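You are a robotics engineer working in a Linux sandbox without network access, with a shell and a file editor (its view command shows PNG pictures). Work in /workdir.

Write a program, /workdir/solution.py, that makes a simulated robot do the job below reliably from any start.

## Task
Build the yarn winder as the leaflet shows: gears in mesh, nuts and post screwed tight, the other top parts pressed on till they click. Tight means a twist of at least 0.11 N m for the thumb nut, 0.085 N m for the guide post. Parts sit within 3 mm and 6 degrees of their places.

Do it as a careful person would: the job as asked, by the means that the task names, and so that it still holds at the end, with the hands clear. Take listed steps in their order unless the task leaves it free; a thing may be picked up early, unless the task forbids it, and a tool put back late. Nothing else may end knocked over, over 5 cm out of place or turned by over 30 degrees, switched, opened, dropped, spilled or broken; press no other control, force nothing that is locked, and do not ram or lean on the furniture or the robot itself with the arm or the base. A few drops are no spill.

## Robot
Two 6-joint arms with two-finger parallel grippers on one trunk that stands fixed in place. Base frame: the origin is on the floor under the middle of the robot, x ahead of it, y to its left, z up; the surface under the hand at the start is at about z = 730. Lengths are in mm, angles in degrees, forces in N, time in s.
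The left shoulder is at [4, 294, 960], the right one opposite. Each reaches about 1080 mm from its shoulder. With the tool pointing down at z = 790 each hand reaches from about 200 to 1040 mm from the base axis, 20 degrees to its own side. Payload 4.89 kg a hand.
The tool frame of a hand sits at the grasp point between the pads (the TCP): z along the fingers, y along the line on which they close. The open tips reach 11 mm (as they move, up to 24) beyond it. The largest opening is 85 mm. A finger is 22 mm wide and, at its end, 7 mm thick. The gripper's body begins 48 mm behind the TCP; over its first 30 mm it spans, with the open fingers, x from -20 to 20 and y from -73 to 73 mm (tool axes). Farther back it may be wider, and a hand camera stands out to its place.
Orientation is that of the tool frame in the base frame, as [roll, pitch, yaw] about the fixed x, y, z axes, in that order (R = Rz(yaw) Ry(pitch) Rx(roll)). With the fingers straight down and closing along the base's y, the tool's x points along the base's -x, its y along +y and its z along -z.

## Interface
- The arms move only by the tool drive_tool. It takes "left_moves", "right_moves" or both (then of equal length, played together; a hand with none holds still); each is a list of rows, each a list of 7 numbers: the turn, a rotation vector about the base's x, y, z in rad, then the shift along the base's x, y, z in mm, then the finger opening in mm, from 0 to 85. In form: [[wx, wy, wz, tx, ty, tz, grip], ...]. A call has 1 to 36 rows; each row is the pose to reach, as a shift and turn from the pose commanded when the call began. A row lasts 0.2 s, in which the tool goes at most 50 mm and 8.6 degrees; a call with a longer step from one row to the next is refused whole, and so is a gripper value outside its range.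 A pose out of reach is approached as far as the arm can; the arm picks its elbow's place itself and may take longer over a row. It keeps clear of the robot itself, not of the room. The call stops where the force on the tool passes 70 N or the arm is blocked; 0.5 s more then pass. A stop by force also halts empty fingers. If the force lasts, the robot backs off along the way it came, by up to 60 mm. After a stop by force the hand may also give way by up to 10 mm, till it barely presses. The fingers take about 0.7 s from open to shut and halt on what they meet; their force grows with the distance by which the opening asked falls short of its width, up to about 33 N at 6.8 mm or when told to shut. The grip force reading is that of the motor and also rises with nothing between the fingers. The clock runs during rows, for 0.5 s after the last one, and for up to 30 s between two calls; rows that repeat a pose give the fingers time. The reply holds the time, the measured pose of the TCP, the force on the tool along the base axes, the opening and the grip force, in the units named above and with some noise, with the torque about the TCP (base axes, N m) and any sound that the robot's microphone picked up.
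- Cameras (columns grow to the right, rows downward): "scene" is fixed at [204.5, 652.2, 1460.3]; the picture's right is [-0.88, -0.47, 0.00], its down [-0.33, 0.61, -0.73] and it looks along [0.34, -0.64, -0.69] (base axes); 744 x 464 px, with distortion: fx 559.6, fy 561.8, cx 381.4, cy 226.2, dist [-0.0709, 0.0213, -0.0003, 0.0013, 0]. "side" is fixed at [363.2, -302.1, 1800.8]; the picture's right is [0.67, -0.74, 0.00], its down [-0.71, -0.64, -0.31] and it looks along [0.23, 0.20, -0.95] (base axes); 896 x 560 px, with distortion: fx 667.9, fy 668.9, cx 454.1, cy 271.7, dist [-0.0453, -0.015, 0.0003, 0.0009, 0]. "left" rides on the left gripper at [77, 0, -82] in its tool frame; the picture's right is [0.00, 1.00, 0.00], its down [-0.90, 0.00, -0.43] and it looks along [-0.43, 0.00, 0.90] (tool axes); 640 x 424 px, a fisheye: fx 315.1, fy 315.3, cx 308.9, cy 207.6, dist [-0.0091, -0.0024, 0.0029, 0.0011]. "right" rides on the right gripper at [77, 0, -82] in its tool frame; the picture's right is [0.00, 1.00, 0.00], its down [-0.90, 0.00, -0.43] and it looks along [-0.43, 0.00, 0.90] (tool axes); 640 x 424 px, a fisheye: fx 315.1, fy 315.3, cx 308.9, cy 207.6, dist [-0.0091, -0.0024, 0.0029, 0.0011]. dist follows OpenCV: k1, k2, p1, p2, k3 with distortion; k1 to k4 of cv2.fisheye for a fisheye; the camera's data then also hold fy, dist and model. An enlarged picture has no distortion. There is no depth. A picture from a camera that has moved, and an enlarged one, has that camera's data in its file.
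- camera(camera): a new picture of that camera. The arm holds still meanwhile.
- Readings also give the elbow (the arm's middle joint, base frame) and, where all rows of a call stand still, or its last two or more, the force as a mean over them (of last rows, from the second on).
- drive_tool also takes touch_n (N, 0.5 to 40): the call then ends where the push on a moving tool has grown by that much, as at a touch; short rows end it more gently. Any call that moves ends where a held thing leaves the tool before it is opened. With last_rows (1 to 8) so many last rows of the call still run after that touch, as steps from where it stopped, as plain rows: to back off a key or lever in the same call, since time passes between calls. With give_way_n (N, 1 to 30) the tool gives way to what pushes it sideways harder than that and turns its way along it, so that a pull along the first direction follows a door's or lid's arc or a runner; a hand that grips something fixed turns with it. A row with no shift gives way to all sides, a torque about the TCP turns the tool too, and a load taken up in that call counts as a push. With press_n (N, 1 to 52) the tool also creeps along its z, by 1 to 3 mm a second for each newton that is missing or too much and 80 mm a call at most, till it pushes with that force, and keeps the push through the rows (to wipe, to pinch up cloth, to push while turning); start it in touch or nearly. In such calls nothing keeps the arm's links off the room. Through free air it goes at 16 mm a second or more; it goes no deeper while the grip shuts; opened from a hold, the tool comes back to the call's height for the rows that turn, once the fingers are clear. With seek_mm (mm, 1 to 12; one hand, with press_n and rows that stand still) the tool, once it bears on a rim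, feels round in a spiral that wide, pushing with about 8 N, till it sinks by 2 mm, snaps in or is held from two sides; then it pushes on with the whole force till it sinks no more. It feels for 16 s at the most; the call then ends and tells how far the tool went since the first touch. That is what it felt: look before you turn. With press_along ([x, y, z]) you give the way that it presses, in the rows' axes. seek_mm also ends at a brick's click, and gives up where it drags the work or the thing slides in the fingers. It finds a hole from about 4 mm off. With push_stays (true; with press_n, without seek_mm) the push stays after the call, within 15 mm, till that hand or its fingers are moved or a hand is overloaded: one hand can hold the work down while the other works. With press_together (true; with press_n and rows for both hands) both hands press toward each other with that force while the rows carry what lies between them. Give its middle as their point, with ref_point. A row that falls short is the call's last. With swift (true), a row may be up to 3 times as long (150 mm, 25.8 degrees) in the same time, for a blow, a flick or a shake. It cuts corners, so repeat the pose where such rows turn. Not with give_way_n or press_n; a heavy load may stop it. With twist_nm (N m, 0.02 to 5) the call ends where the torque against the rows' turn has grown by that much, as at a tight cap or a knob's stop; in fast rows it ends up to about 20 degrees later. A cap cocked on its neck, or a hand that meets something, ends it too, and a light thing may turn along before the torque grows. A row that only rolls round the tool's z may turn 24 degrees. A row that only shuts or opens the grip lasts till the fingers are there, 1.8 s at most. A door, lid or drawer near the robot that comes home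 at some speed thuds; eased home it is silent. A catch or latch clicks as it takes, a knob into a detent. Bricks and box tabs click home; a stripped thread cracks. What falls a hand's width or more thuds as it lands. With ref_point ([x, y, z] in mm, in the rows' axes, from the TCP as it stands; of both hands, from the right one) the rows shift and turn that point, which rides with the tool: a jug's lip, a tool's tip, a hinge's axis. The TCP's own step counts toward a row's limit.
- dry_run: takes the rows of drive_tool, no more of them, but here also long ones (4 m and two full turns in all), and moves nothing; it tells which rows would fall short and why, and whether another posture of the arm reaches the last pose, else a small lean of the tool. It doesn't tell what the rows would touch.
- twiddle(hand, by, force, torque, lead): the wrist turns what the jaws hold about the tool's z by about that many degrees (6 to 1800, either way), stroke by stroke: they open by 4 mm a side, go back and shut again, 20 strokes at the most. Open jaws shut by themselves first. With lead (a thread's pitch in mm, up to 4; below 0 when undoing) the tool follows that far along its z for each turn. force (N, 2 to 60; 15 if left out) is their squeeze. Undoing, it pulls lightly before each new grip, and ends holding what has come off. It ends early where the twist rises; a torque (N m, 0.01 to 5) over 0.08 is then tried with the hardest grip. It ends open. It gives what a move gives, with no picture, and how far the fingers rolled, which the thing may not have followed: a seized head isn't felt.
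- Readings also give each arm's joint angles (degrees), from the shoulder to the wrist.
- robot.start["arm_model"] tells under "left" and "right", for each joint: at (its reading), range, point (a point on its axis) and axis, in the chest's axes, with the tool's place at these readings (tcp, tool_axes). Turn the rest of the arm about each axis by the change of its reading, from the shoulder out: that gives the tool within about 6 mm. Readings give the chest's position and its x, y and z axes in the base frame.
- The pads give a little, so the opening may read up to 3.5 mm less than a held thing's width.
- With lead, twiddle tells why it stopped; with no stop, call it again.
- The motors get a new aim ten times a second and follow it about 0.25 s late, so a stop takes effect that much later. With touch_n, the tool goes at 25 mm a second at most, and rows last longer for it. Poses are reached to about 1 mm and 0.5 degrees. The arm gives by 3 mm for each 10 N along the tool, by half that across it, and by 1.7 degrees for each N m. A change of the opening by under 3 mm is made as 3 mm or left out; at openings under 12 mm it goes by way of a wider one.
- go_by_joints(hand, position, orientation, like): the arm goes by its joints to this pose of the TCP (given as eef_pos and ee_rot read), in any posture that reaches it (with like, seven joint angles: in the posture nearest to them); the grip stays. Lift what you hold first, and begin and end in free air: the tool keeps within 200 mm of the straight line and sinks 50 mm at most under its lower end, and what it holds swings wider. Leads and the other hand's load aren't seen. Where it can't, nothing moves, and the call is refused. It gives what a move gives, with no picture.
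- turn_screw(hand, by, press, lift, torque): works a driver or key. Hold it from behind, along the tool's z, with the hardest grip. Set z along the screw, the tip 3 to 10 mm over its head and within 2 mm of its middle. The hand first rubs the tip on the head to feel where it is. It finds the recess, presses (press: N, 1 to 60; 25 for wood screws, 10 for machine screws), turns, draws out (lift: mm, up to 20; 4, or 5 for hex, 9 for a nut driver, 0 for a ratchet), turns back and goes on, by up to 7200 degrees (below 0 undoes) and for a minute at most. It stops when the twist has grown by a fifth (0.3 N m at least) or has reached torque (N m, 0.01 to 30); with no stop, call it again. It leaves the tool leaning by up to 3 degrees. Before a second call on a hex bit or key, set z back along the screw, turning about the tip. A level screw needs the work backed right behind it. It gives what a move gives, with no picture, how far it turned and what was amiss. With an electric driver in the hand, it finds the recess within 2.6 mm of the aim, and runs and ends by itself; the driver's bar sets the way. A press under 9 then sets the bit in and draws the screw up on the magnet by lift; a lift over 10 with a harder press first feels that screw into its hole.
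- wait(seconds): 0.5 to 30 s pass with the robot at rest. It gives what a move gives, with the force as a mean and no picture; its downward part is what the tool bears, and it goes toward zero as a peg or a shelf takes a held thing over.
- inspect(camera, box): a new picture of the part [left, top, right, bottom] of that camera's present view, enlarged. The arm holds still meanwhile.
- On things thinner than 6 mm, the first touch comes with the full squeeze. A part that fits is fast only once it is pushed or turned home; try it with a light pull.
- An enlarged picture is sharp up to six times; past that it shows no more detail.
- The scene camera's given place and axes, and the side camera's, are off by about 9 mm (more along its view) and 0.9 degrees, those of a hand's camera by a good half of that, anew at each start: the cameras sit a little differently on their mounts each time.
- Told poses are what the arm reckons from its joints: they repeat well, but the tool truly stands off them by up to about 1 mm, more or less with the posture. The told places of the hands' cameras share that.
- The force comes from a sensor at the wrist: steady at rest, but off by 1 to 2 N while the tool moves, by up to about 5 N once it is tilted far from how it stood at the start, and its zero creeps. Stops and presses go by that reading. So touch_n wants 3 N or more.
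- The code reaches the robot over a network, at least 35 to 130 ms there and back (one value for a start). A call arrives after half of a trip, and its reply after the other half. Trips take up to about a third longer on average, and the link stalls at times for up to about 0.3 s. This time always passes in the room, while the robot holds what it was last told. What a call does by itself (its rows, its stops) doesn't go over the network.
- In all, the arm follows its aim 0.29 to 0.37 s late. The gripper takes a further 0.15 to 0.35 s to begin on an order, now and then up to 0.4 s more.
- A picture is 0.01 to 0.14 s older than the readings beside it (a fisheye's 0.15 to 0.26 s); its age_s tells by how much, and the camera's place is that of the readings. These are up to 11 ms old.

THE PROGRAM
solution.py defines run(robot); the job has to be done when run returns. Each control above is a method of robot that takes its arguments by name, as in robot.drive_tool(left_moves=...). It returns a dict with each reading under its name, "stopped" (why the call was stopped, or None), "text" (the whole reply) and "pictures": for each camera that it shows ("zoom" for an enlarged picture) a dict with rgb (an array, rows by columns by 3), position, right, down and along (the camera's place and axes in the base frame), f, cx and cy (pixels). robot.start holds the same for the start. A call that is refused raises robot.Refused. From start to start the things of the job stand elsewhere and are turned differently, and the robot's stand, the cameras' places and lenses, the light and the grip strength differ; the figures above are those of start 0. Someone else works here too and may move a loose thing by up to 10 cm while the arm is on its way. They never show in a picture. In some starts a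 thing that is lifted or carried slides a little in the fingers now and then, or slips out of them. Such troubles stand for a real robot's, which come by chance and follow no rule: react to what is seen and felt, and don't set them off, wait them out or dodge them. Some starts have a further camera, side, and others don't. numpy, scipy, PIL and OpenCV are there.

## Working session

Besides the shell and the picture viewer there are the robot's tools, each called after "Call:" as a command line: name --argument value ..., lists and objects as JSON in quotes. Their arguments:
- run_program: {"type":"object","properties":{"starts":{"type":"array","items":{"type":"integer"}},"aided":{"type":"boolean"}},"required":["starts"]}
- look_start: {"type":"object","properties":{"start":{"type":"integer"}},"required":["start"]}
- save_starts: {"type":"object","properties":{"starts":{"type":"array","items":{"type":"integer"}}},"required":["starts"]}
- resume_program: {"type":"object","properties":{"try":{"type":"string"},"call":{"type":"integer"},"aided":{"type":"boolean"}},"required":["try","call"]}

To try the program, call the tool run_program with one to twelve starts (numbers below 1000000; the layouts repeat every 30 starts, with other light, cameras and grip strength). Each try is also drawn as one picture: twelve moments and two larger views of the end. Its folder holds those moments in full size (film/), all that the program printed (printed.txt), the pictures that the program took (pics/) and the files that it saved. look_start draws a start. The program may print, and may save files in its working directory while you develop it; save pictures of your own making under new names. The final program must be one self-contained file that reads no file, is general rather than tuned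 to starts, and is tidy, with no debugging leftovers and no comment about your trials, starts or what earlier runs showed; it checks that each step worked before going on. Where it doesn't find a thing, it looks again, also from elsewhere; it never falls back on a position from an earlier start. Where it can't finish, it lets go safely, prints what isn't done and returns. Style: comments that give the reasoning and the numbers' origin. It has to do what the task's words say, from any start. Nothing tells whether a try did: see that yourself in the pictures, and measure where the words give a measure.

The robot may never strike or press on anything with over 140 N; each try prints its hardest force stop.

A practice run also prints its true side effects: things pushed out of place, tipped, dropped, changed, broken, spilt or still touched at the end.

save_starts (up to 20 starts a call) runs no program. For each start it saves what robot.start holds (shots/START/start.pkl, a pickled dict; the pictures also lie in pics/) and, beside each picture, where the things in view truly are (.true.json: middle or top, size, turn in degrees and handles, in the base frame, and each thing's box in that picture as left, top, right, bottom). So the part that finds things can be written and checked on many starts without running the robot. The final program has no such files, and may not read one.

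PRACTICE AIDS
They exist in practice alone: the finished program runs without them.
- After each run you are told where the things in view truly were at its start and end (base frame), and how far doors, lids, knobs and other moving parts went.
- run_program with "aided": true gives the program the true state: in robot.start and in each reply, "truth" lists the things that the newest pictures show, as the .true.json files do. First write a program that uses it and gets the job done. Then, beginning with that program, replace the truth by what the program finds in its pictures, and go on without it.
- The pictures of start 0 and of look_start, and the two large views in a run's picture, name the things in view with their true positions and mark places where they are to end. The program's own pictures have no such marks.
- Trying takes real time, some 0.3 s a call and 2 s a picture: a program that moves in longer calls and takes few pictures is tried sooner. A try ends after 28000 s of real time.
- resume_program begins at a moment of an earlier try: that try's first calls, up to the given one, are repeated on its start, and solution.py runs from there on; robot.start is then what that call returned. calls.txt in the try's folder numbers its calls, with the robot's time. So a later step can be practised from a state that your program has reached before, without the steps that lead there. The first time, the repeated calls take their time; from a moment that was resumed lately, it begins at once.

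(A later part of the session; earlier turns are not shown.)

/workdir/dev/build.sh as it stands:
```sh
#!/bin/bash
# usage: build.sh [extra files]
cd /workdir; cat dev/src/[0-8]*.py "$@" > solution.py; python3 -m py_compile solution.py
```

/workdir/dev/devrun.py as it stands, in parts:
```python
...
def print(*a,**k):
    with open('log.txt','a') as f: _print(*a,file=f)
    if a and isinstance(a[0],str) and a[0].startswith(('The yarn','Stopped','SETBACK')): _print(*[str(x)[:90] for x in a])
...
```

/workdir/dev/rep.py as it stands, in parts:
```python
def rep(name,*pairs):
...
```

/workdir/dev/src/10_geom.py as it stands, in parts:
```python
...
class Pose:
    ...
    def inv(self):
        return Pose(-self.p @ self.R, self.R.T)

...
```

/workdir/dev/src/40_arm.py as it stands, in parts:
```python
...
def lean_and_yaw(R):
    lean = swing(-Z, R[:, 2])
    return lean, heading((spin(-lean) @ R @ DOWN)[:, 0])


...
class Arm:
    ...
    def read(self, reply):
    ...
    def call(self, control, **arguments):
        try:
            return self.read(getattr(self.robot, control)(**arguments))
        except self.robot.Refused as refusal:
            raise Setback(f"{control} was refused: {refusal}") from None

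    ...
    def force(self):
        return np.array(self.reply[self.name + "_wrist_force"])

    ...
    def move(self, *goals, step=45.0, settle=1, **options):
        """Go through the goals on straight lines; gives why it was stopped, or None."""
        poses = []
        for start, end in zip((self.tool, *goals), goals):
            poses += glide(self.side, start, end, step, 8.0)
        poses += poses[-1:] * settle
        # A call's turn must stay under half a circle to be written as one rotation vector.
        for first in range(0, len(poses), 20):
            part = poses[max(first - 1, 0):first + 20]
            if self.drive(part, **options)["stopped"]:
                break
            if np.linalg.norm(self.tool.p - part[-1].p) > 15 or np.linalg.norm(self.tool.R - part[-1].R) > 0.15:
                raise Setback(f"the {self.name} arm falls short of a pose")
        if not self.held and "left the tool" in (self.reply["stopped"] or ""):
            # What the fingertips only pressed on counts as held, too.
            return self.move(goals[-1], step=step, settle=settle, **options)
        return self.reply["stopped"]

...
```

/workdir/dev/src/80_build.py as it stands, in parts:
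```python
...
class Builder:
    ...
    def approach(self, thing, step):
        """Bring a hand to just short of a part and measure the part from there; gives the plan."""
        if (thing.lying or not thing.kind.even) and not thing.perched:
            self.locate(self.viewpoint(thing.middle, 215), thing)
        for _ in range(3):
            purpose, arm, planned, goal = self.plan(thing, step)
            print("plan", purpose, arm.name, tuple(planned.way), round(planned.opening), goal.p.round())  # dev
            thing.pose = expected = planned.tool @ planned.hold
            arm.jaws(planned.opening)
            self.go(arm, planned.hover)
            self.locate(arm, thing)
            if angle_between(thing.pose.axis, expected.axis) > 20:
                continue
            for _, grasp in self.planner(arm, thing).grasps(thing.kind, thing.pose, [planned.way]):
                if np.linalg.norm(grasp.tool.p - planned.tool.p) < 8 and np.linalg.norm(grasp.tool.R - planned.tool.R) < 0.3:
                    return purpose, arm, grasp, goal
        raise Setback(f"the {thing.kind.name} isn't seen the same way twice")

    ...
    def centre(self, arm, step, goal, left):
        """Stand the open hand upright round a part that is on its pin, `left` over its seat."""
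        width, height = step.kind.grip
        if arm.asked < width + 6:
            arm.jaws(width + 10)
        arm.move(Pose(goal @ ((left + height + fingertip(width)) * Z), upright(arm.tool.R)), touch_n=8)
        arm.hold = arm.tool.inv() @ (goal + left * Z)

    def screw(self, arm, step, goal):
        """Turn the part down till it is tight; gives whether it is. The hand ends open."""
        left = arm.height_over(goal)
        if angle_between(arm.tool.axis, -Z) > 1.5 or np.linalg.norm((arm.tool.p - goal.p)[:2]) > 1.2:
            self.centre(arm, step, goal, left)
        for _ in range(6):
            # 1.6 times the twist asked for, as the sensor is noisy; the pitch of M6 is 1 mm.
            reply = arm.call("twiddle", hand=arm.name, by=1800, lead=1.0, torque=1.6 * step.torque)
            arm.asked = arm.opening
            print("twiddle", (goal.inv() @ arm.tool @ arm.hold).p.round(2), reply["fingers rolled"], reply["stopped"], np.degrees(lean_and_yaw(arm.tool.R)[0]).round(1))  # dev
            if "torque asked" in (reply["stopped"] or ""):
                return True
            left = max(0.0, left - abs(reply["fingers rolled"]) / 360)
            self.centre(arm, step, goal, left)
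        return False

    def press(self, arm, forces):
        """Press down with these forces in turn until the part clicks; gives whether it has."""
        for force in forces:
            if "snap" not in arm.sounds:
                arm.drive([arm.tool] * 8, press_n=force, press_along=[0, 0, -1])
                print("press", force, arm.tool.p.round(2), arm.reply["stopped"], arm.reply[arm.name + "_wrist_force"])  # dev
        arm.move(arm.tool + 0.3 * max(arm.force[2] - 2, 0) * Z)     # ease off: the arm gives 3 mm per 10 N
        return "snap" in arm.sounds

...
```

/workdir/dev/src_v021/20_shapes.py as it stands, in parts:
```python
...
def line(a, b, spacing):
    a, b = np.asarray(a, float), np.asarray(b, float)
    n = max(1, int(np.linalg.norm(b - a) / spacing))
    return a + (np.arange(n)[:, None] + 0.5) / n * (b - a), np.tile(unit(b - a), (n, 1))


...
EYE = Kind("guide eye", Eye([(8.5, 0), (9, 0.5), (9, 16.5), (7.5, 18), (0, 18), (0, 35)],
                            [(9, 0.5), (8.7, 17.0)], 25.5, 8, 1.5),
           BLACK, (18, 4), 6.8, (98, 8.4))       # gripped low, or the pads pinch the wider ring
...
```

```bash
cd /workdir; cp -r dev/src dev/src_v028; python3 - <<'EOF'
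exec(open('dev/rep.py').read())
rep('40_arm.py', "part[-1].p) > 15 or", "part[-1].p) > 20 or")
rep('80_build.py',
('        for _ in range(6):\n            # 1.6 times', '    def press(self'),
'''        # From the first touch the twist rises by a hundredth of a N m for each degree, so a part
        # that only just has its twist would be loose after a nudge: it gets 2.2 times as much.
        twist, tight = 2.2 * step.torque, False
        for _ in range(8):
            reply = arm.call("twiddle", hand=arm.name, by=1800, lead=1.0, torque=twist)     # M6: 1 mm a turn
            arm.asked = arm.opening
            print("twiddle", (goal.inv() @ arm.tool @ arm.hold).p.round(2), reply["fingers rolled"], reply["stopped"], np.degrees(lean_and_yaw(arm.tool.R)[0]).round(1))  # dev
            # A pad that catches can feign the twist once; a part that is home gives it again.
            before, tight = tight, "torque asked" in (reply["stopped"] or "")
            if before and tight:
                return True
            if reply["stopped"] and not tight:
                twist = max(0.85 * twist, 1.4 * step.torque)        # the pads can't hold that much
            left = max(0.0, left - abs(reply["fingers rolled"]) / 360)
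            self.centre(arm, step, goal, left)
        return False

''',
'''        arm.move(arm.tool + 0.3 * max(arm.force[2] - 2, 0) * Z)     # ease off: the arm gives 3 mm per 10 N
''',
'''        for _ in range(3):
            if arm.force[2] > 4:
                arm.move(arm.tool + 0.3 * (arm.force[2] - 2) * Z)       # ease off: the arm gives 3 mm per 10 N
''',
'''        for _ in range(3):
            # The pads begin to slip along a part at 20 N.
            fast = self.screw(arm, step, goal) if step.torque else not step.click or self.press(arm, (14, 19))
''',
'''        # The pads begin to slip along a part at 16 to 20 N, and that would twist the eye out of line.
        forces = (13,) if kind is EYE else (14, 19)
        for _ in range(3):
            fast = self.screw(arm, step, goal) if step.torque else not step.click or self.press(arm, forces)
''')
EOF
grep -n "def screw" -A24 dev/src/80_build.py | cut -c1-130
```

```text
424:    def screw(self, arm, step, goal):
425-        """Turn the part down till it is tight; gives whether it is. The hand ends open."""
426-        left = arm.height_over(goal)
427-        if angle_between(arm.tool.axis, -Z) > 1.5 or np.linalg.norm((arm.tool.p - goal.p)[:2]) > 1.2:
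428-            self.centre(arm, step, goal, left)
429-        # From the first touch the twist rises by a hundredth of a N m for each degree, so a part
430-        # that only just has its twist would be loose after a nudge: it gets 2.2 times as much.
431-        twist, tight = 2.2 * step.torque, False
432-        for _ in range(8):
433-            reply = arm.call("twiddle", hand=arm.name, by=1800, lead=1.0, torque=twist)     # M6: 1 mm a turn
434-            arm.asked = arm.opening
435-            print("twiddle", (goal.inv() @ arm.tool @ arm.hold).p.round(2), reply["fingers rolled"], reply["stopped"], np.degr
436-            # A pad that catches can feign the twist once; a part that is home gives it again.
437-            before, tight = tight, "torque asked" in (reply["stopped"] or "")
438-            if before and tight:
439-                return True
440-            if reply["stopped"] and not tight:
441-                twist = max(0.85 * twist, 1.4 * step.torque)        # the pads can't hold that much
442-            left = max(0.0, left - abs(reply["fingers rolled"]) / 360)
443-            self.centre(arm, step, goal, left)
444-        return False
445-
446-    def press(self, arm, forces):
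447-        """Press down with these forces in turn until the part clicks; gives whether it has."""
448-        for force in forces:
--
549:    def screw_in_place(self, thing, step):
550-        """Tighten a part that has dropped onto its thread, which doesn't let it be lifted off again."""
551-        thing.pose = self.bench.base @ Pose(step.place + step.rest * Z)
552-        plan = self.plan_mount(thing, step)
553-        if plan is None:
554-            self.lose(thing, "can't be taken where it lies")
555-        _, arm, grasp, goal = plan
556-        arm.jaws(grasp.opening)
557-        self.go(arm, grasp.hover)
558-        self.centre(arm, step, goal, step.rest)
559-        arm.held = thing
560-        self.fasten(arm, step, goal)
561-
562-    def mount(self, step):
563-        """Carry out one step of the leaflet."""
564-        if step.pin == "crank pin":
565-            step = self.follow_crank(step)
566-        if not self.bench.loose(step.kind):
567-            self.look_for(step.kind, self.bench.base.p)
568-        if not self.bench.loose(step.kind):
569-            raise Setback(f"no {step.kind.name} is to be seen")
570-        thing = min(self.bench.loose(step.kind), key=lambda thing: np.linalg.norm(thing.middle - self.bench.base.p))
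571-        offset = thing.middle - self.bench.base @ (step.place + step.kind.shape.middle)
572-        if np.linalg.norm(offset[:2]) < 3:
573-            # It has dropped onto its own pin.
```

```bash
cd /workdir; dev/build.sh dev/devrun.py
```

```text
(no output)
```

Call:
run_program --starts '[60,61,62,63,64,65,66,67,68,69,70,72]' --aided true

```text
start 60: the program ran to its end; ended at 1569 s after 585 calls; force stops 0; side effects: none; picture: runs/035_start60/film.png
truly, at the start (base frame, mm): gear spacer middle [609.0, -443.0, 735.0], turned 133.0 degrees; gear spacer middle [811.0, -411.0, 735.0], turned 45.0 degrees; gear spacer middle [550.0, -279.0, 735.0], turned 164.0 degrees; large gear middle [659.0, -246.0, 745.0], turned 26.0 degrees; middle gear middle [447.0, -79.0, 741.0], turned 4.0 degrees; small gear middle [765.0, -68.0, 755.0], turned -28.0 degrees; thumb nut middle [501.0, -12.0, 736.0], turned -32.0 degrees; thumb nut middle [583.0, 300.0, 736.0], turned -140.0 degrees; thumb nut middle [619.0, 397.0, 736.0], turned -115.0 degrees; crank handle middle [497.0, -189.0, 741.0], turned -105.0 degrees; yarn platter middle [606.0, 193.0, 738.0], turned 49.0 degrees; winding cone middle [450.0, 225.0, 752.0], turned -55.0 degrees; tension spool middle [920.0, -283.0, 741.0], turned -139.0 degrees; guide post middle [749.0, 134.0, 740.0], turned 129.0 degrees; guide eye middle [817.0, 295.0, 738.0], turned -145.0 degrees
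truly, at the end (base frame, mm): gear spacer middle [620.0, -32.0, 755.0], turned 132.0 degrees; gear spacer middle [620.0, 13.0, 755.0], turned 50.0 degrees; gear spacer middle [620.0, -105.0, 755.0], turned -164.0 degrees; large gear middle [620.0, -105.0, 775.0], turned -89.0 degrees; middle gear middle [620.0, -32.0, 771.0], turned 20.0 degrees; small gear middle [620.0, 13.0, 785.0], turned -30.0 degrees; thumb nut middle [620.0, -32.0, 789.0], turned -2.0 degrees; thumb nut middle [620.0, -105.0, 789.0], turned 157.0 degrees; thumb nut middle [620.0, 13.0, 824.0], turned 152.0 degrees; crank handle middle [620.0, -136.0, 797.0], turned 32.0 degrees; yarn platter middle [620.0, 13.0, 808.0], turned 50.0 degrees; winding cone middle [620.0, 13.0, 850.0], turned -61.0 degrees; tension spool middle [655.0, 102.0, 765.0], turned 1.0 degrees; guide post middle [590.0, 102.0, 791.0], turned -42.0 degrees; guide eye middle [590.0, 102.0, 838.0], turned -90.0 degrees; braiding bobbin middle [555.0, 467.0, 748.0], turned -90.0 degrees
SETBACK the tension spool doesn't take hold on its pin
The yarn winder is built.

start 61: the program ran to its end; ended at 1790 s after 675 calls; force stops 0; side effects: none; picture: runs/035_start61/film.png
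truly, at the start (base frame, mm): gear spacer middle [748.0, -109.0, 735.0], turned 29.0 degrees; gear spacer middle [715.0, -182.0, 735.0], turned -12.0 degrees; gear spacer middle [869.0, -218.0, 735.0], turned -67.0 degrees; large gear middle [686.0, -282.0, 745.0], turned 157.0 degrees; middle gear middle [559.0, -163.0, 741.0], turned -112.0 degrees; small gear middle [752.0, -418.0, 755.0], turned 92.0 degrees; thumb nut middle [892.0, 317.0, 736.0], turned 12.0 degrees; thumb nut middle [766.0, 230.0, 736.0], turned 95.0 degrees; thumb nut middle [815.0, 377.0, 736.0], turned -101.0 degrees; crank handle middle [478.0, -385.0, 741.0], turned 148.0 degrees; yarn platter middle [785.0, 123.0, 738.0], turned 159.0 degrees; winding cone middle [507.0, 234.0, 752.0], turned 140.0 degrees; tension spool middle [571.0, -365.0, 741.0], turned -67.0 degrees; guide post middle [517.0, 60.0, 740.0], turned -90.0 degrees; guide eye middle [622.0, 216.0, 738.0], turned 7.0 degrees
truly, at the end (base frame, mm): gear spacer middle [670.0, -105.0, 755.0], turned 0.0 degrees; gear spacer middle [670.0, -32.0, 755.0], turned 32.0 degrees; gear spacer middle [670.0, 13.0, 755.0], turned -146.0 degrees; large gear middle [670.0, -105.0, 775.0], turned -88.0 degrees; middle gear middle [670.0, -32.0, 771.0], turned -81.0 degrees; small gear middle [670.0, 13.0, 785.0], turned 89.0 degrees; thumb nut middle [670.0, -105.0, 789.0], turned -20.0 degrees; thumb nut middle [670.0, -32.0, 789.0], turned -138.0 degrees; thumb nut middle [670.0, 14.0, 824.0], turned -132.0 degrees; crank handle middle [671.0, -136.0, 797.0], turned 72.0 degrees; yarn platter middle [670.0, 13.0, 808.0], turned 157.0 degrees; winding cone middle [670.0, 13.0, 850.0], turned -25.0 degrees; tension spool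 middle [705.0, 102.0, 765.0], turned -54.0 degrees; guide post middle [640.0, 102.0, 791.0], turned 63.0 degrees; guide eye middle [640.0, 102.0, 838.0], turned 89.0 degrees; braiding bobbin middle [605.0, 467.0, 748.0], turned -90.0 degrees
SETBACK the hand was stopped on its way: stopped in row 6 (left hand): the held thing left the too
SETBACK the thumb nut slipped from the fingers
SETBACK the tension spool doesn't take hold on its pin
The yarn winder is built.

start 62: the program ran to its end; ended at 1477 s after 539 calls; force stops 0; side effects: none; picture: runs/035_start62/film.png
truly, at the start (base frame, mm): gear spacer middle [621.0, -365.0, 735.0], turned -56.0 degrees; gear spacer middle [593.0, -81.0, 735.0], turned -121.0 degrees; gear spacer middle [500.0, -440.0, 735.0], turned -37.0 degrees; large gear middle [655.0, -256.0, 745.0], turned -33.0 degrees; middle gear middle [937.0, -441.0, 741.0], turned -40.0 degrees; small gear middle [814.0, -257.0, 755.0], turned -26.0 degrees; thumb nut middle [759.0, -89.0, 736.0], turned -88.0 degrees; thumb nut middle [583.0, -18.0, 736.0], turned 58.0 degrees; thumb nut middle [829.0, 87.0, 736.0], turned 138.0 degrees; crank handle middle [964.0, -298.0, 741.0], turned 62.0 degrees; yarn platter middle [745.0, 207.0, 738.0], turned -9.0 degrees; winding cone middle [529.0, 119.0, 752.0], turned 47.0 degrees; tension spool middle [767.0, -401.0, 741.0], turned -110.0 degrees; guide post middle [604.0, 241.0, 740.0], turned 35.0 degrees; guide eye middle [831.0, 315.0, 738.0], turned 134.0 degrees
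truly, at the end (base frame, mm): gear spacer middle [670.0, -32.0, 755.0], turned -27.0 degrees; gear spacer middle [670.0, -105.0, 755.0], turned -120.0 degrees; gear spacer middle [670.0, 13.0, 755.0], turned -82.0 degrees; large gear middle [670.0, -105.0, 775.0], turned -89.0 degrees; middle gear middle [670.0, -32.0, 771.0], turned 60.0 degrees; small gear middle [670.0, 14.0, 785.0], turned 0.0 degrees; thumb nut middle [670.0, -105.0, 789.0], turned -28.0 degrees; thumb nut middle [670.0, -32.0, 789.0], turned 118.0 degrees; thumb nut middle [670.0, 14.0, 824.0], turned 111.0 degrees; crank handle middle [671.0, -136.0, 797.0], turned 58.0 degrees; yarn platter middle [670.0, 14.0, 808.0], turned -39.0 degrees; winding cone middle [670.0, 14.0, 850.0], turned -30.0 degrees; tension spool middle [705.0, 102.0, 765.0], turned -76.0 degrees; guide post middle [640.0, 102.0, 791.0], turned 61.0 degrees; guide eye middle [640.0, 102.0, 838.0], turned -89.0 degrees; braiding bobbin middle [605.0, 467.0, 748.0], turned -90.0 degrees
The yarn winder is built.

start 63: the program ran to its end; ended at 1623 s after 625 calls; force stops 0; side effects: none; picture: runs/035_start63/film.png
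truly, at the start (base frame, mm): gear spacer middle [845.0, -278.0, 735.0], turned 37.0 degrees; gear spacer middle [969.0, -419.0, 735.0], turned -105.0 degrees; gear spacer middle [619.0, -221.0, 735.0], turned 132.0 degrees; large gear middle [856.0, -366.0, 745.0], turned -14.0 degrees; middle gear middle [720.0, -552.0, 741.0], turned 143.0 degrees; small gear middle [662.0, -430.0, 755.0], turned 54.0 degrees; thumb nut middle [533.0, -19.0, 736.0], turned -92.0 degrees; thumb nut middle [932.0, 273.0, 736.0], turned 134.0 degrees; thumb nut middle [513.0, 103.0, 736.0], turned -29.0 degrees; crank handle middle [1070.0, -418.0, 741.0], turned 17.0 degrees; yarn platter middle [779.0, 207.0, 738.0], turned -46.0 degrees; winding cone middle [659.0, 24.0, 752.0], turned 156.0 degrees; tension spool middle [1006.0, -350.0, 741.0], turned 84.0 degrees; guide post middle [884.0, -98.0, 740.0], turned 115.0 degrees; guide eye middle [599.0, 96.0, 738.0], turned -8.0 degrees
truly, at the end (base frame, mm): gear spacer middle [770.0, -205.0, 755.0], turned 81.0 degrees; gear spacer middle [770.0, -87.0, 755.0], turned -80.0 degrees; gear spacer middle [770.0, -132.0, 755.0], turned 67.0 degrees; large gear middle [770.0, -205.0, 775.0], turned -90.0 degrees; middle gear middle [770.0, -132.0, 771.0], turned -162.0 degrees; small gear middle [770.0, -86.0, 785.0], turned 89.0 degrees; thumb nut middle [770.0, -132.0, 789.0], turned -61.0 degrees; thumb nut middle [770.0, -87.0, 824.0], turned 134.0 degrees; thumb nut middle [770.0, -205.0, 789.0], turned -13.0 degrees; crank handle middle [770.0, -236.0, 797.0], turned 86.0 degrees; yarn platter middle [770.0, -86.0, 808.0], turned -47.0 degrees; winding cone middle [770.0, -86.0, 850.0], turned 16.0 degrees; tension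 spool middle [805.0, 2.0, 765.0], turned -151.0 degrees; guide post middle [740.0, 2.0, 791.0], turned -68.0 degrees; guide eye middle [740.0, 2.0, 838.0], turned -91.0 degrees
SETBACK the hand was stopped on its way: stopped in row 8 (right hand): the held thing left the to
SETBACK the spacer slipped from the fingers
SETBACK the hand was stopped on its way: stopped in row 6 (right hand): the held thing left the to
SETBACK the middle gear slipped from the fingers
SETBACK the tension spool doesn't take hold on its pin
The yarn winder is built.

start 64: the program ran to its end; ended at 1457 s after 542 calls; force stops 0; side effects: none; picture: runs/035_start64/film.png
truly, at the start (base frame, mm): gear spacer middle [749.0, -564.0, 735.0], turned -153.0 degrees; gear spacer middle [573.0, -449.0, 735.0], turned -159.0 degrees; gear spacer middle [730.0, -222.0, 735.0], turned 68.0 degrees; large gear middle [431.0, -222.0, 745.0], turned -99.0 degrees; middle gear middle [668.0, -444.0, 741.0], turned 32.0 degrees; small gear middle [821.0, -481.0, 755.0], turned -73.0 degrees; thumb nut middle [808.0, 140.0, 736.0], turned -80.0 degrees; thumb nut middle [746.0, -80.0, 736.0], turned -6.0 degrees; thumb nut middle [679.0, 45.0, 736.0], turned 51.0 degrees; crank handle middle [743.0, -340.0, 741.0], turned 86.0 degrees; yarn platter middle [501.0, -58.0, 738.0], turned 109.0 degrees; winding cone middle [878.0, 226.0, 752.0], turned -70.0 degrees; tension spool middle [359.0, -369.0, 741.0], turned -96.0 degrees; guide post middle [751.0, 59.0, 740.0], turned -141.0 degrees; guide eye middle [481.0, 293.0, 738.0], turned -108.0 degrees; yarn winder leaflet middle [914.0, -120.0, 863.0], turned -90.0 degrees
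truly, at the end (base frame, mm): gear spacer middle [620.0, -87.0, 755.0], turned -150.0 degrees; gear spacer middle [620.0, -132.0, 755.0], turned -136.0 degrees; gear spacer middle [620.0, -205.0, 755.0], turned 84.0 degrees; large gear middle [620.0, -205.0, 775.0], turned -90.0 degrees; middle gear middle [620.0, -132.0, 771.0], turned 117.0 degrees; small gear middle [620.0, -87.0, 785.0], turned -59.0 degrees; thumb nut middle [620.0, -87.0, 824.0], turned -55.0 degrees; thumb nut middle [620.0, -132.0, 789.0], turned -176.0 degrees; thumb nut middle [620.0, -205.0, 789.0], turned 35.0 degrees; crank handle middle [620.0, -236.0, 797.0], turned 110.0 degrees; yarn platter middle [620.0, -87.0, 808.0], turned 109.0 degrees; winding cone middle [620.0, -87.0, 850.0], turned 54.0 degrees; tension spool middle [655.0, 2.0, 765.0], turned -28.0 degrees; guide post middle [590.0, 2.0, 791.0], turned 56.0 degrees; guide eye middle [590.0, 2.0, 838.0], turned -89.0 degrees; braiding bobbin middle [555.0, 367.0, 748.0], turned -90.0 degrees
The yarn winder is built.

start 65: the program ran to its end; ended at 1629 s after 631 calls; force stops 0; side effects: none; picture: runs/035_start65/film.png
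truly, at the start (base frame, mm): gear spacer middle [448.0, -218.0, 735.0], turned -32.0 degrees; gear spacer middle [780.0, -345.0, 735.0], turned -63.0 degrees; gear spacer middle [585.0, -182.0, 735.0], turned 84.0 degrees; large gear middle [680.0, -320.0, 745.0], turned -74.0 degrees; middle gear middle [814.0, -508.0, 741.0], turned -138.0 degrees; small gear middle [795.0, -252.0, 755.0], turned 142.0 degrees; thumb nut middle [595.0, 358.0, 736.0], turned -47.0 degrees; thumb nut middle [469.0, 130.0, 736.0], turned 120.0 degrees; thumb nut middle [849.0, 55.0, 736.0], turned 168.0 degrees; crank handle middle [851.0, -95.0, 741.0], turned 27.0 degrees; yarn platter middle [872.0, 343.0, 738.0], turned -76.0 degrees; winding cone middle [630.0, 187.0, 752.0], turned 76.0 degrees; tension spool middle [865.0, -383.0, 741.0], turned 104.0 degrees; guide post middle [849.0, 232.0, 740.0], turned 113.0 degrees; guide eye middle [520.0, 70.0, 738.0], turned 25.0 degrees; braiding bobbin middle [655.0, 417.0, 748.0], turned -90.0 degrees
truly, at the end (base frame, mm): gear spacer middle [720.0, -37.0, 755.0], turned -19.0 degrees; gear spacer middle [720.0, -83.0, 755.0], turned -63.0 degrees; gear spacer middle [720.0, -155.0, 755.0], turned 84.0 degrees; large gear middle [720.0, -155.0, 775.0], turned -89.0 degrees; middle gear middle [720.0, -82.0, 771.0], turned -121.0 degrees; small gear middle [720.0, -37.0, 785.0], turned -120.0 degrees; thumb nut middle [720.0, -36.0, 824.0], turned -77.0 degrees; thumb nut middle [720.0, -155.0, 790.0], turned 91.0 degrees; thumb nut middle [720.0, -82.0, 790.0], turned 123.0 degrees; crank handle middle [720.0, -186.0, 797.0], turned 114.0 degrees; yarn platter middle [720.0, -37.0, 808.0], turned -76.0 degrees; winding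 cone middle [720.0, -37.0, 850.0], turned -60.0 degrees; tension spool middle [755.0, 52.0, 765.0], turned 6.0 degrees; guide post middle [690.0, 52.0, 791.0], turned 63.0 degrees; guide eye middle [690.0, 52.0, 838.0], turned -90.0 degrees; braiding bobbin middle [655.0, 417.0, 748.0], turned -90.0 degrees
SETBACK the left camera's pictures of the base don't agree
SETBACK the tension spool doesn't take hold on its pin
The yarn winder is built.

start 66: the program ran to its end; ended at 1777 s after 715 calls; force stops 0; side effects: none; picture: runs/035_start66/film.png
truly, at the start (base frame, mm): gear spacer middle [701.0, -277.0, 735.0], turned -134.0 degrees; gear spacer middle [715.0, -160.0, 735.0], turned 70.0 degrees; gear spacer middle [604.0, -565.0, 735.0], turned -48.0 degrees; large gear middle [429.0, -352.0, 745.0], turned 61.0 degrees; middle gear middle [803.0, -468.0, 741.0], turned -46.0 degrees; small gear middle [534.0, -207.0, 755.0], turned 65.0 degrees; thumb nut middle [543.0, -109.0, 736.0], turned 129.0 degrees; thumb nut middle [638.0, 226.0, 736.0], turned -175.0 degrees; thumb nut middle [417.0, 265.0, 736.0], turned 175.0 degrees; crank handle middle [431.0, -244.0, 741.0], turned -46.0 degrees; yarn platter middle [708.0, 72.0, 738.0], turned 46.0 degrees; winding cone middle [726.0, -57.0, 752.0], turned 0.0 degrees; tension spool middle [767.0, -386.0, 741.0], turned 125.0 degrees; guide post middle [851.0, 237.0, 740.0], turned -10.0 degrees; guide eye middle [430.0, 157.0, 738.0], turned 18.0 degrees
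truly, at the end (base frame, mm): gear spacer middle [620.0, -132.0, 755.0], turned -61.0 degrees; gear spacer middle [620.0, -205.0, 755.0], turned 71.0 degrees; large gear middle [620.0, -205.0, 775.0], turned -89.0 degrees; middle gear middle [620.0, -132.0, 771.0], turned 0.0 degrees; small gear middle [620.0, -86.0, 785.0], turned 120.0 degrees; thumb nut middle [620.0, -132.0, 789.0], turned -170.0 degrees; thumb nut middle [620.0, -205.0, 789.0], turned -18.0 degrees; thumb nut middle [620.0, -87.0, 824.0], turned 176.0 degrees; crank handle middle [620.0, -236.0, 797.0], turned 32.0 degrees; yarn platter middle [620.0, -86.0, 808.0], turned 1.0 degrees; winding cone middle [620.0, -86.0, 850.0], turned 91.0 degrees; tension spool middle [655.0, 2.0, 765.0], turned -79.0 degrees; guide post middle [590.0, 2.0, 791.0], turned 150.0 degrees; guide eye middle [590.0, 2.0, 838.0], turned 90.0 degrees; braiding bobbin middle [555.0, 367.0, 748.0], turned -90.0 degrees; braiding bobbin middle [555.0, 433.0, 748.0], turned -90.0 degrees
SETBACK the hand was stopped on its way: stopped in row 4 (left hand): the held thing left the too
SETBACK the thumb nut slipped from the fingers
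SETBACK the hand was stopped on its way: stopped in row 12 (left hand): the held thing left the to
SETBACK the guide post slipped from the fingers
SETBACK the tension spool doesn't take hold on its pin
SETBACK the hand was stopped on its way: stopped in row 9 (right hand): the held thing left the to
SETBACK the guide eye slipped from the fingers
SETBACK the guide eye isn't where it was
The yarn winder is built.

start 67: the program ran to its end; ended at 1435 s after 518 calls; force stops 0; side effects: none; picture: runs/035_start67/film.png
truly, at the start (base frame, mm): gear spacer middle [570.0, -319.0, 735.0], turned 38.0 degrees; gear spacer middle [527.0, -182.0, 735.0], turned 154.0 degrees; gear spacer middle [549.0, -475.0, 735.0], turned -138.0 degrees; large gear middle [736.0, -220.0, 745.0], turned 165.0 degrees; middle gear middle [422.0, -480.0, 741.0], turned -1.0 degrees; small gear middle [743.0, -394.0, 755.0], turned -44.0 degrees; thumb nut middle [690.0, 205.0, 736.0], turned -15.0 degrees; thumb nut middle [374.0, 57.0, 736.0], turned -129.0 degrees; thumb nut middle [491.0, 0.0, 736.0], turned 133.0 degrees; crank handle middle [398.0, -329.0, 741.0], turned 71.0 degrees; yarn platter middle [682.0, 117.0, 738.0], turned 15.0 degrees; winding cone middle [424.0, 236.0, 752.0], turned -169.0 degrees; tension spool middle [870.0, -418.0, 741.0], turned -86.0 degrees; guide post middle [466.0, 109.0, 740.0], turned -41.0 degrees; guide eye middle [768.0, -17.0, 738.0], turned 73.0 degrees
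truly, at the end (base frame, mm): gear spacer middle [620.0, -132.0, 755.0], turned 36.0 degrees; gear spacer middle [620.0, -205.0, 755.0], turned 108.0 degrees; gear spacer middle [620.0, -87.0, 755.0], turned -137.0 degrees; large gear middle [620.0, -205.0, 775.0], turned -89.0 degrees; middle gear middle [620.0, -132.0, 771.0], turned 58.0 degrees; small gear middle [620.0, -87.0, 785.0], turned -30.0 degrees; thumb nut middle [620.0, -87.0, 824.0], turned -15.0 degrees; thumb nut middle [620.0, -205.0, 789.0], turned -167.0 degrees; thumb nut middle [620.0, -132.0, 789.0], turned 132.0 degrees; crank handle middle [620.0, -236.0, 797.0], turned -179.0 degrees; yarn platter middle [620.0, -87.0, 808.0], turned 15.0 degrees; winding cone middle [620.0, -87.0, 850.0], turned 15.0 degrees; tension spool middle [655.0, 2.0, 765.0], turned -77.0 degrees; guide post middle [590.0, 2.0, 791.0], turned 30.0 degrees; guide eye middle [590.0, 2.0, 838.0], turned 89.0 degrees; braiding bobbin middle [555.0, 367.0, 748.0], turned -90.0 degrees
The yarn winder is built.

start 68: the program ran to its end; ended at 1659 s after 612 calls; force stops 0; side effects: none; picture: runs/035_start68/film.png
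truly, at the start (base frame, mm): gear spacer middle [880.0, -310.0, 735.0], turned -94.0 degrees; gear spacer middle [877.0, -444.0, 735.0], turned 27.0 degrees; gear spacer middle [846.0, -374.0, 735.0], turned -13.0 degrees; large gear middle [647.0, -287.0, 745.0], turned -174.0 degrees; middle gear middle [581.0, -413.0, 741.0], turned 62.0 degrees; small gear middle [404.0, -168.0, 755.0], turned -91.0 degrees; thumb nut middle [629.0, 325.0, 736.0], turned -38.0 degrees; thumb nut middle [555.0, 31.0, 736.0], turned 73.0 degrees; thumb nut middle [747.0, 363.0, 736.0], turned 18.0 degrees; crank handle middle [536.0, -28.0, 741.0], turned -129.0 degrees; yarn platter middle [667.0, 218.0, 738.0], turned -91.0 degrees; winding cone middle [469.0, 114.0, 752.0], turned 128.0 degrees; tension spool middle [762.0, -144.0, 741.0], turned 68.0 degrees; guide post middle [773.0, 129.0, 740.0], turned -98.0 degrees; guide eye middle [898.0, 311.0, 738.0], turned -144.0 degrees
truly, at the end (base frame, mm): gear spacer middle [670.0, -105.0, 755.0], turned -3.0 degrees; gear spacer middle [670.0, 13.0, 755.0], turned 29.0 degrees; gear spacer middle [670.0, -32.0, 755.0], turned 16.0 degrees; large gear middle [670.0, -105.0, 775.0], turned -89.0 degrees; middle gear middle [670.0, -32.0, 771.0], turned 98.0 degrees; small gear middle [670.0, 13.0, 785.0], turned -59.0 degrees; thumb nut middle [670.0, -105.0, 789.0], turned -97.0 degrees; thumb nut middle [670.0, -32.0, 789.0], turned 68.0 degrees; thumb nut middle [670.0, 13.0, 824.0], turned 17.0 degrees; crank handle middle [670.0, -136.0, 797.0], turned 157.0 degrees; yarn platter middle [670.0, 13.0, 808.0], turned -90.0 degrees; winding cone middle [670.0, 13.0, 850.0], turned -59.0 degrees; tension spool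 middle [705.0, 102.0, 765.0], turned -103.0 degrees; guide post middle [640.0, 102.0, 791.0], turned 18.0 degrees; guide eye middle [640.0, 102.0, 838.0], turned -89.0 degrees; braiding bobbin middle [605.0, 467.0, 748.0], turned -90.0 degrees
SETBACK the middle gear isn't what the jaws shut on
SETBACK the tension spool doesn't take hold on its pin
The yarn winder is built.

start 69: the program ran to its end; ended at 1568 s after 618 calls; force stops 0; side effects: none; picture: runs/035_start69/film.png
truly, at the start (base frame, mm): gear spacer middle [658.0, -305.0, 735.0], turned -1.0 degrees; gear spacer middle [678.0, -226.0, 735.0], turned -15.0 degrees; gear spacer middle [461.0, -220.0, 735.0], turned -94.0 degrees; large gear middle [529.0, -123.0, 745.0], turned -100.0 degrees; middle gear middle [560.0, -353.0, 741.0], turned 64.0 degrees; small gear middle [875.0, -309.0, 755.0], turned 106.0 degrees; thumb nut middle [882.0, 367.0, 736.0], turned 30.0 degrees; thumb nut middle [549.0, 21.0, 736.0], turned 91.0 degrees; thumb nut middle [725.0, 144.0, 736.0], turned -56.0 degrees; crank handle middle [548.0, -470.0, 741.0], turned 55.0 degrees; yarn platter middle [588.0, 257.0, 738.0], turned -59.0 degrees; winding cone middle [461.0, 92.0, 752.0], turned 176.0 degrees; tension spool middle [761.0, -86.0, 741.0], turned 149.0 degrees; guide post middle [941.0, 316.0, 740.0], turned -14.0 degrees; guide eye middle [756.0, 218.0, 738.0], turned -87.0 degrees; braiding bobbin middle [605.0, 467.0, 748.0], turned -90.0 degrees
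truly, at the end (base frame, mm): gear spacer middle [670.0, -33.0, 755.0], turned 29.0 degrees; gear spacer middle [670.0, -105.0, 755.0], turned 1.0 degrees; gear spacer middle [670.0, 13.0, 755.0], turned -93.0 degrees; large gear middle [670.0, -105.0, 775.0], turned -89.0 degrees; middle gear middle [670.0, -32.0, 771.0], turned 139.0 degrees; small gear middle [670.0, 13.0, 785.0], turned 119.0 degrees; thumb nut middle [670.0, 13.0, 824.0], turned 42.0 degrees; thumb nut middle [670.0, -32.0, 789.0], turned 105.0 degrees; thumb nut middle [670.0, -105.0, 789.0], turned -19.0 degrees; crank handle middle [670.0, -136.0, 797.0], turned 39.0 degrees; yarn platter middle [670.0, 13.0, 808.0], turned -74.0 degrees; winding cone middle [670.0, 13.0, 850.0], turned -29.0 degrees; tension spool middle [705.0, 102.0, 765.0], turned 133.0 degrees; guide post middle [640.0, 102.0, 791.0], turned -42.0 degrees; guide eye middle [640.0, 102.0, 838.0], turned 89.0 degrees; braiding bobbin middle [605.0, 467.0, 748.0], turned -90.0 degrees
SETBACK the tension spool doesn't take hold on its pin
The yarn winder is built.

start 70: the program ran to its end; ended at 1602 s after 584 calls; force stops 0; side effects: none; picture: runs/035_start70/film.png
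truly, at the start (base frame, mm): gear spacer middle [855.0, -446.0, 735.0], turned -168.0 degrees; gear spacer middle [718.0, -504.0, 735.0], turned 84.0 degrees; gear spacer middle [575.0, -153.0, 735.0], turned -144.0 degrees; large gear middle [611.0, -333.0, 745.0], turned -161.0 degrees; middle gear middle [754.0, -438.0, 741.0], turned 13.0 degrees; small gear middle [911.0, -384.0, 755.0], turned -129.0 degrees; thumb nut middle [742.0, 43.0, 736.0], turned -177.0 degrees; thumb nut middle [807.0, 177.0, 736.0], turned 160.0 degrees; thumb nut middle [690.0, 295.0, 736.0], turned -63.0 degrees; crank handle middle [402.0, -379.0, 741.0], turned -178.0 degrees; yarn platter middle [522.0, -12.0, 738.0], turned 44.0 degrees; winding cone middle [737.0, 240.0, 752.0], turned -82.0 degrees; tension spool middle [800.0, -166.0, 741.0], turned 126.0 degrees; guide post middle [545.0, 153.0, 740.0], turned 134.0 degrees; guide eye middle [900.0, 162.0, 738.0], turned -6.0 degrees
truly, at the end (base frame, mm): gear spacer middle [670.0, -132.0, 755.0], turned -137.0 degrees; gear spacer middle [670.0, -86.0, 755.0], turned 81.0 degrees; gear spacer middle [670.0, -205.0, 755.0], turned -129.0 degrees; large gear middle [670.0, -205.0, 775.0], turned -89.0 degrees; middle gear middle [670.0, -132.0, 771.0], turned 59.0 degrees; small gear middle [670.0, -86.0, 785.0], turned -1.0 degrees; thumb nut middle [670.0, -132.0, 789.0], turned -179.0 degrees; thumb nut middle [670.0, -205.0, 789.0], turned 116.0 degrees; thumb nut middle [670.0, -86.0, 824.0], turned -48.0 degrees; crank handle middle [670.0, -236.0, 797.0], turned 58.0 degrees; yarn platter middle [670.0, -86.0, 808.0], turned 44.0 degrees; winding cone middle [670.0, -86.0, 850.0], turned -14.0 degrees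; tension spool middle [705.0, 2.0, 765.0], turned -11.0 degrees; guide post middle [640.0, 2.0, 791.0], turned -61.0 degrees; guide eye middle [640.0, 2.0, 838.0], turned 89.0 degrees; braiding bobbin middle [605.0, 367.0, 748.0], turned -90.0 degrees
SETBACK the tension spool doesn't take hold on its pin
The yarn winder is built.

start 72: the program ran to its end; ended at 1956 s after 759 calls; force stops 0; side effects: none; picture: runs/035_start72/film.png
truly, at the start (base frame, mm): gear spacer middle [595.0, -131.0, 735.0], turned -14.0 degrees; gear spacer middle [731.0, -435.0, 735.0], turned 28.0 degrees; gear spacer middle [638.0, -87.0, 735.0], turned 82.0 degrees; large gear middle [702.0, -263.0, 745.0], turned 175.0 degrees; middle gear middle [888.0, -423.0, 741.0], turned 109.0 degrees; small gear middle [784.0, -363.0, 755.0], turned 29.0 degrees; thumb nut middle [851.0, 262.0, 736.0], turned -74.0 degrees; thumb nut middle [509.0, 28.0, 736.0], turned -34.0 degrees; thumb nut middle [731.0, 171.0, 736.0], turned 34.0 degrees; crank handle middle [809.0, 57.0, 741.0], turned 118.0 degrees; yarn platter middle [829.0, -114.0, 738.0], turned -16.0 degrees; winding cone middle [683.0, 369.0, 752.0], turned 71.0 degrees; tension spool middle [464.0, -258.0, 741.0], turned -109.0 degrees; guide post middle [581.0, 291.0, 740.0], turned 179.0 degrees; guide eye middle [754.0, 384.0, 738.0], turned -177.0 degrees
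truly, at the end (base frame, mm): gear spacer middle [720.0, -32.0, 755.0], turned -29.0 degrees; gear spacer middle [720.0, 14.0, 755.0], turned 79.0 degrees; gear spacer middle [720.0, -105.0, 755.0], turned 34.0 degrees; large gear middle [720.0, -105.0, 775.0], turned -89.0 degrees; middle gear middle [720.0, -32.0, 771.0], turned 117.0 degrees; small gear middle [720.0, 13.0, 785.0], turned 60.0 degrees; thumb nut middle [720.0, 14.0, 824.0], turned -88.0 degrees; thumb nut middle [720.0, -105.0, 789.0], turned -61.0 degrees; thumb nut middle [720.0, -32.0, 789.0], turned 42.0 degrees; crank handle middle [720.0, -136.0, 797.0], turned 120.0 degrees; yarn platter middle [720.0, 13.0, 808.0], turned 14.0 degrees; winding cone middle [720.0, 13.0, 850.0], turned -54.0 degrees; tension spool middle [755.0, 102.0, 765.0], turned -133.0 degrees; guide post middle [690.0, 102.0, 791.0], turned 12.0 degrees; guide eye middle [690.0, 102.0, 838.0], turned -89.0 degrees; braiding bobbin middle [655.0, 467.0, 748.0], turned -90.0 degrees
SETBACK the large gear isn't what the jaws shut on
SETBACK there is no free way for the hand
SETBACK there is no free way for the hand
SETBACK there is no free way for the hand
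SETBACK there is no free way for the hand
SETBACK there is no free way for the hand
SETBACK there is no free way for the hand
SETBACK there is no free way for the hand
SETBACK there is no free way for the hand
The yarn winder is built.
```

```bash
cd /workdir; grep -n -B12 -A50 "large gear isn't what" runs/035_start72/log.txt | grep -v "   same" | cut -c1-190
```

```text
85-hold middle gear 0.65 [0.25 0.04 0.07] [-0.   0.1  0.4] 25.5 T:[ 1.1 -0.3  1.8] tilt 0/0 yaw 89.0/-31 dbg 17
88-hold middle gear 0.62 [-0.    0.09 -0.03] [-0.  -0.1  0. ] 25.5 T:[0.4 0.6 1.2] tilt 1/0 yaw 120.0/0 dbg 18
89-put on middle gear on the middle axle right [-0.   -0.41  0.01] stopped in row 13 (right hand): the force on the tool changed by as much as was asked; the commanded pose now lies on the r
90-== checkpoint put call 162 cpu 39
91-seen middle gear on the middle axle [-0.12 -0.   -0.32] 0.1 0.47 T:[ 0.2 -0.2  1.9] tilt 0/0 yaw 120.0/0
92-== checkpoint middle gear on the middle axle call 165 cpu 39
93-locate large gear right [ 701.8 -263.4  739.5] 0.61 T:[0.2 0.4 1.5] tilt 0/0 yaw 175.0/175
94-plan mount right (150, 0, 0, False, False) 42 [ 720. -105.  758.]
95-locate large gear right [ 701.9 -262.7  739.5] 0.58 T:[ 0.1 -0.3  1.5] tilt 0/0 yaw 175.0/175
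96-grip 19.0 28 0.1 [ 0.2 -0.1 -0.3] [0.1, 0.3, 0.4]
97:SETBACK the large gear isn't what the jaws shut on
98-looked for large gear [] [[774.0, -308.0, 741.0]]
99-locate large gear right [ 775.2 -307.4  739.6] 0.62 T:[ 0.8 -0.6  1.4] tilt 0/0 yaw 175.0/175
100-plan mount right (150, 0, 0, False, False) 42 [ 720. -105.  758.]
101-locate large gear right [ 775.2 -307.4  739.5] 0.56 T:[ 0.8 -0.6  1.5] tilt 0/0 yaw 175.0/175
102-grip 27.2 28 26.0 [0.3 0.1 0.4] [0.4, -0.1, 0.6]
105-hold large gear 0.61 [ 0.42  0.01 -0.18] [-0.  -0.2  0.1] 27.2 T:[ 1.1 -0.8  1.6] tilt 0/0 yaw 175.0/175 dbg 20
108-hold large gear 0.65 [ 0.06  0.02 -0.21] [-0.  -0.1 -0. ] 27.2 T:[1.1 0.3 0.7] tilt 0/0 yaw -90.0/-90 dbg 21
109-put on large gear on the right axle right [ 0.45 -0.26  0.27] stopped in row 13 (right hand): the force on the tool changed by as much as was asked; the commanded pose now lies on the ro
110-== checkpoint put call 194 cpu 44
111-seen large gear on the right axle [ 0.01 -0.23  0.1 ] 0.6 0.55 T:[ 0.3 -0.3  1.4] tilt 0/0 yaw -89.0/-89
112-== checkpoint large gear on the right axle call 197 cpu 45
113-locate thumb nut left [731.2 172.8 736.5] 0.68 T:[-0.2 -1.8 -0.5] tilt 0/0 yaw 34.0/0
114-plan mount left (300, 0, 0, False, False) 38 [720. -31. 783.]
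115-locate thumb nut left [731.3 172.7 736.5] 0.59 T:[-0.3 -1.7 -0.5] tilt 0/0 yaw 34.0/0
116-grip 24.1 24 29.2 [ 0.1 -0.1 -0.2] [0.4, -0.4, 0.5]
119-hold thumb nut 0.71 [0.01 0.15 0.14] [ 0.   0.3 -0. ] 24.1 T:[-0.3 -0.8  0.1] tilt 0/0 yaw 34.0/-0 dbg 23
122-hold thumb nut 0.75 [-0.07  0.2   0.  ] [-0.  -0.2  0. ] 23.5 T:[-0.5 -1.5 -0. ] tilt 0/0 yaw 42.0/0 dbg 24
123-put on thumb nut on the middle axle left [ 0.02 -0.48  5.42] stopped in row 6 (left hand): the force on the tool changed by as much as was asked; the commanded pose now lies on the row's
124-== checkpoint put call 212 cpu 47
125-twiddle [-0.07 -0.31  4.12] 1020.0 None [-0.8 -0.   0. ]
126-twiddle [-0.2  -0.17  2.19] 900.0 None [-0.4  0.3  0. ]
127-twiddle [-0.41  0.04  0.29] 255.0 the twist at the wrist rose to the torque asked for [ 0.2  0.1 -0. ]
128-twiddle [ 0.11 -0.   -0.  ] 0.0 the twist at the wrist rose to the torque asked for [ 0.2  0.1 -0. ]
129-seen thumb nut on the middle axle [ 0.06 -0.02 -0.38] -0.0 0.63 T:[-0.5 -1.2 -0.4] tilt 0/0 yaw 42.0/0
130-== checkpoint thumb nut on the middle axle call 222 cpu 47
131-locate thumb nut left [509.5  29.3 736.5] 0.66 T:[-0.5 -1.3 -0.5] tilt 0/0 yaw -34.0/0
132-plan mount left (330, 0, 0, False, False) 38 [ 721. -104.  783.]
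133-locate thumb nut left [509.5  29.3 736.5] 0.51 T:[-0.5 -1.3 -0.5] tilt 0/0 yaw -34.0/0
134-grip 22.8 24 25.4 [-0.6  0.6  0.2] [0.1, -0.3, 1.0]
137-hold thumb nut 0.77 [-1.09  0.06  1.82] [-0.  -0.4 -0. ] 22.8 T:[-1.8 -0.8  1.8] tilt 0/0 yaw -31.0/0 dbg 26
140-hold thumb nut 0.75 [-0.03  0.1  -0.07] [-0.  -0.3 -0. ] 22.8 T:[-2.   0.1  1.9] tilt 0/0 yaw -61.0/-30 dbg 27
141-put on thumb nut on the right axle left [ 0.8  -0.53  4.21] stopped in row 6 (left hand): the force on the tool changed by as much as was asked; the commanded pose now lies on the row's 
142-== checkpoint put call 237 cpu 50
143-twiddle [-1.55 -0.93  2.  ] 1020.0 None [ 0.7 -0.7  0. ]
144-twiddle [0.61 0.67 0.08] 900.0 None [ 0.4  0.  -0. ]
145-twiddle [ 0.4  -0.15 -0.2 ] 238.0 the twist at the wrist rose to the torque asked for [-0.  -0.3  0. ]
146-twiddle [-0.26 -0.06  0.1 ] 0.0 the twist at the wrist rose to the torque asked for [ 0.1  0.2 -0. ]
147-seen thumb nut on the right axle [ 0.05  0.09 -0.21] 0.0 0.61 T:[-0.7 -1.3 -0.6] tilt 0/0 yaw -61.0/-30
```

```bash
cd /workdir; grep -h "^cal" runs/035*/log.txt | awk '{print $2, $(NF-1), $NF}' | tr '\n' ';'; echo; grep -n -B8 -A6 "middle gear isn't what" runs/035_start68/log.txt | grep -v "   same" | cut -c1-190; for d in runs/035*; do echo $d $(grep -h "seen guide post" $d/log.txt | sed 's/.*tilt/tilt/' | tail -1) $(grep -c "twiddle" $d/log.txt) $(grep "twiddle" $d/log.txt | grep -v "None\|torque asked" | cut -c1-100); done
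```

```text
left 0.2 26;right 0.18 25;left 0.22 24;right 0.19 27;left 0.23 25;right 0.18 25;left 0.24 22;right 0.19 24;left 0.22 23;right 0.22 24;left 0.15 5;left 0.27 24;right 0.22 25;left 0.21 25;right 0.13 24;left 0.19 26;right 0.18 26;left 0.22 25;right 0.17 26;left 0.17 25;right 0.19 24;left 0.19 25;right 0.19 24;left 0.16 24;right 0.23 24;
64-put on small gear on the tall axle right [-0.3  -0.17 -0.13] stopped in row 20 (right hand): the force on the tool changed by as much as was asked; the commanded pose now lies on the row'
65-== checkpoint put call 122 cpu 30
66-seen small gear on the tall axle [ 0.04 -0.07  0.09] 0.5 0.56 T:[0.6 0.6 0.9] tilt 0/0 yaw -59.0/31
67-== checkpoint small gear on the tall axle call 125 cpu 30
68-locate middle gear right [ 579.8 -412.9  740. ] 0.71 T:[ 1.2 -0.1  1. ] tilt 0/0 yaw 62.0/2
69-plan shift right (45, 14, 0, False, False) 40 [ 505. -247.  729.]
70-locate middle gear right [ 579.9 -412.7  740. ] 0.67 T:[ 1.1 -0.3  1. ] tilt 0/0 yaw 62.0/2
71-grip 16.7 26 0.1 [ 0.5 -0.7 -0.1] [1.8, 0.0, 1.6]
72:SETBACK the middle gear isn't what the jaws shut on
73-looked for middle gear [] [[554.0, -359.0, 740.0]]
74-locate middle gear right [ 554.  -358.9  740. ] 0.7 T:[ 1.  -0.1  1. ] tilt 0/0 yaw 69.0/-11
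75-plan mount right (45, 0, 0, False, False) 40 [669. -32. 759.]
76-locate middle gear right [ 554.1 -359.   740. ] 0.65 T:[0.9 0.  1. ] tilt 0/0 yaw 69.0/-11
77-grip 25.7 26 31.3 [ 0.1  0.2 -0.1] [0.4, -0.4, 0.3]
runs/035_start60 tilt 0/0 yaw -42.0/135 15
runs/035_start61 tilt 0/0 yaw 63.0/-120 15
runs/035_start62 tilt 0/0 yaw 61.0/-120 15
runs/035_start63 tilt 0/0 yaw -68.0/120 15
runs/035_start64 tilt 0/0 yaw 56.0/-135 15
runs/035_start65 tilt 0/0 yaw 63.0/-120 15
runs/035_start66 tilt 0/0 yaw 150.0/-150 15
runs/035_start67 tilt 0/0 yaw 30.0/-150 15
runs/035_start68 tilt 0/0 yaw 18.0/-165 15
runs/035_start69 tilt 0/0 yaw -42.0/135 15
runs/035_start70 tilt 0/0 yaw -61.0/120 15
runs/035_start72 tilt 0/0 yaw 12.0/-165 15
```

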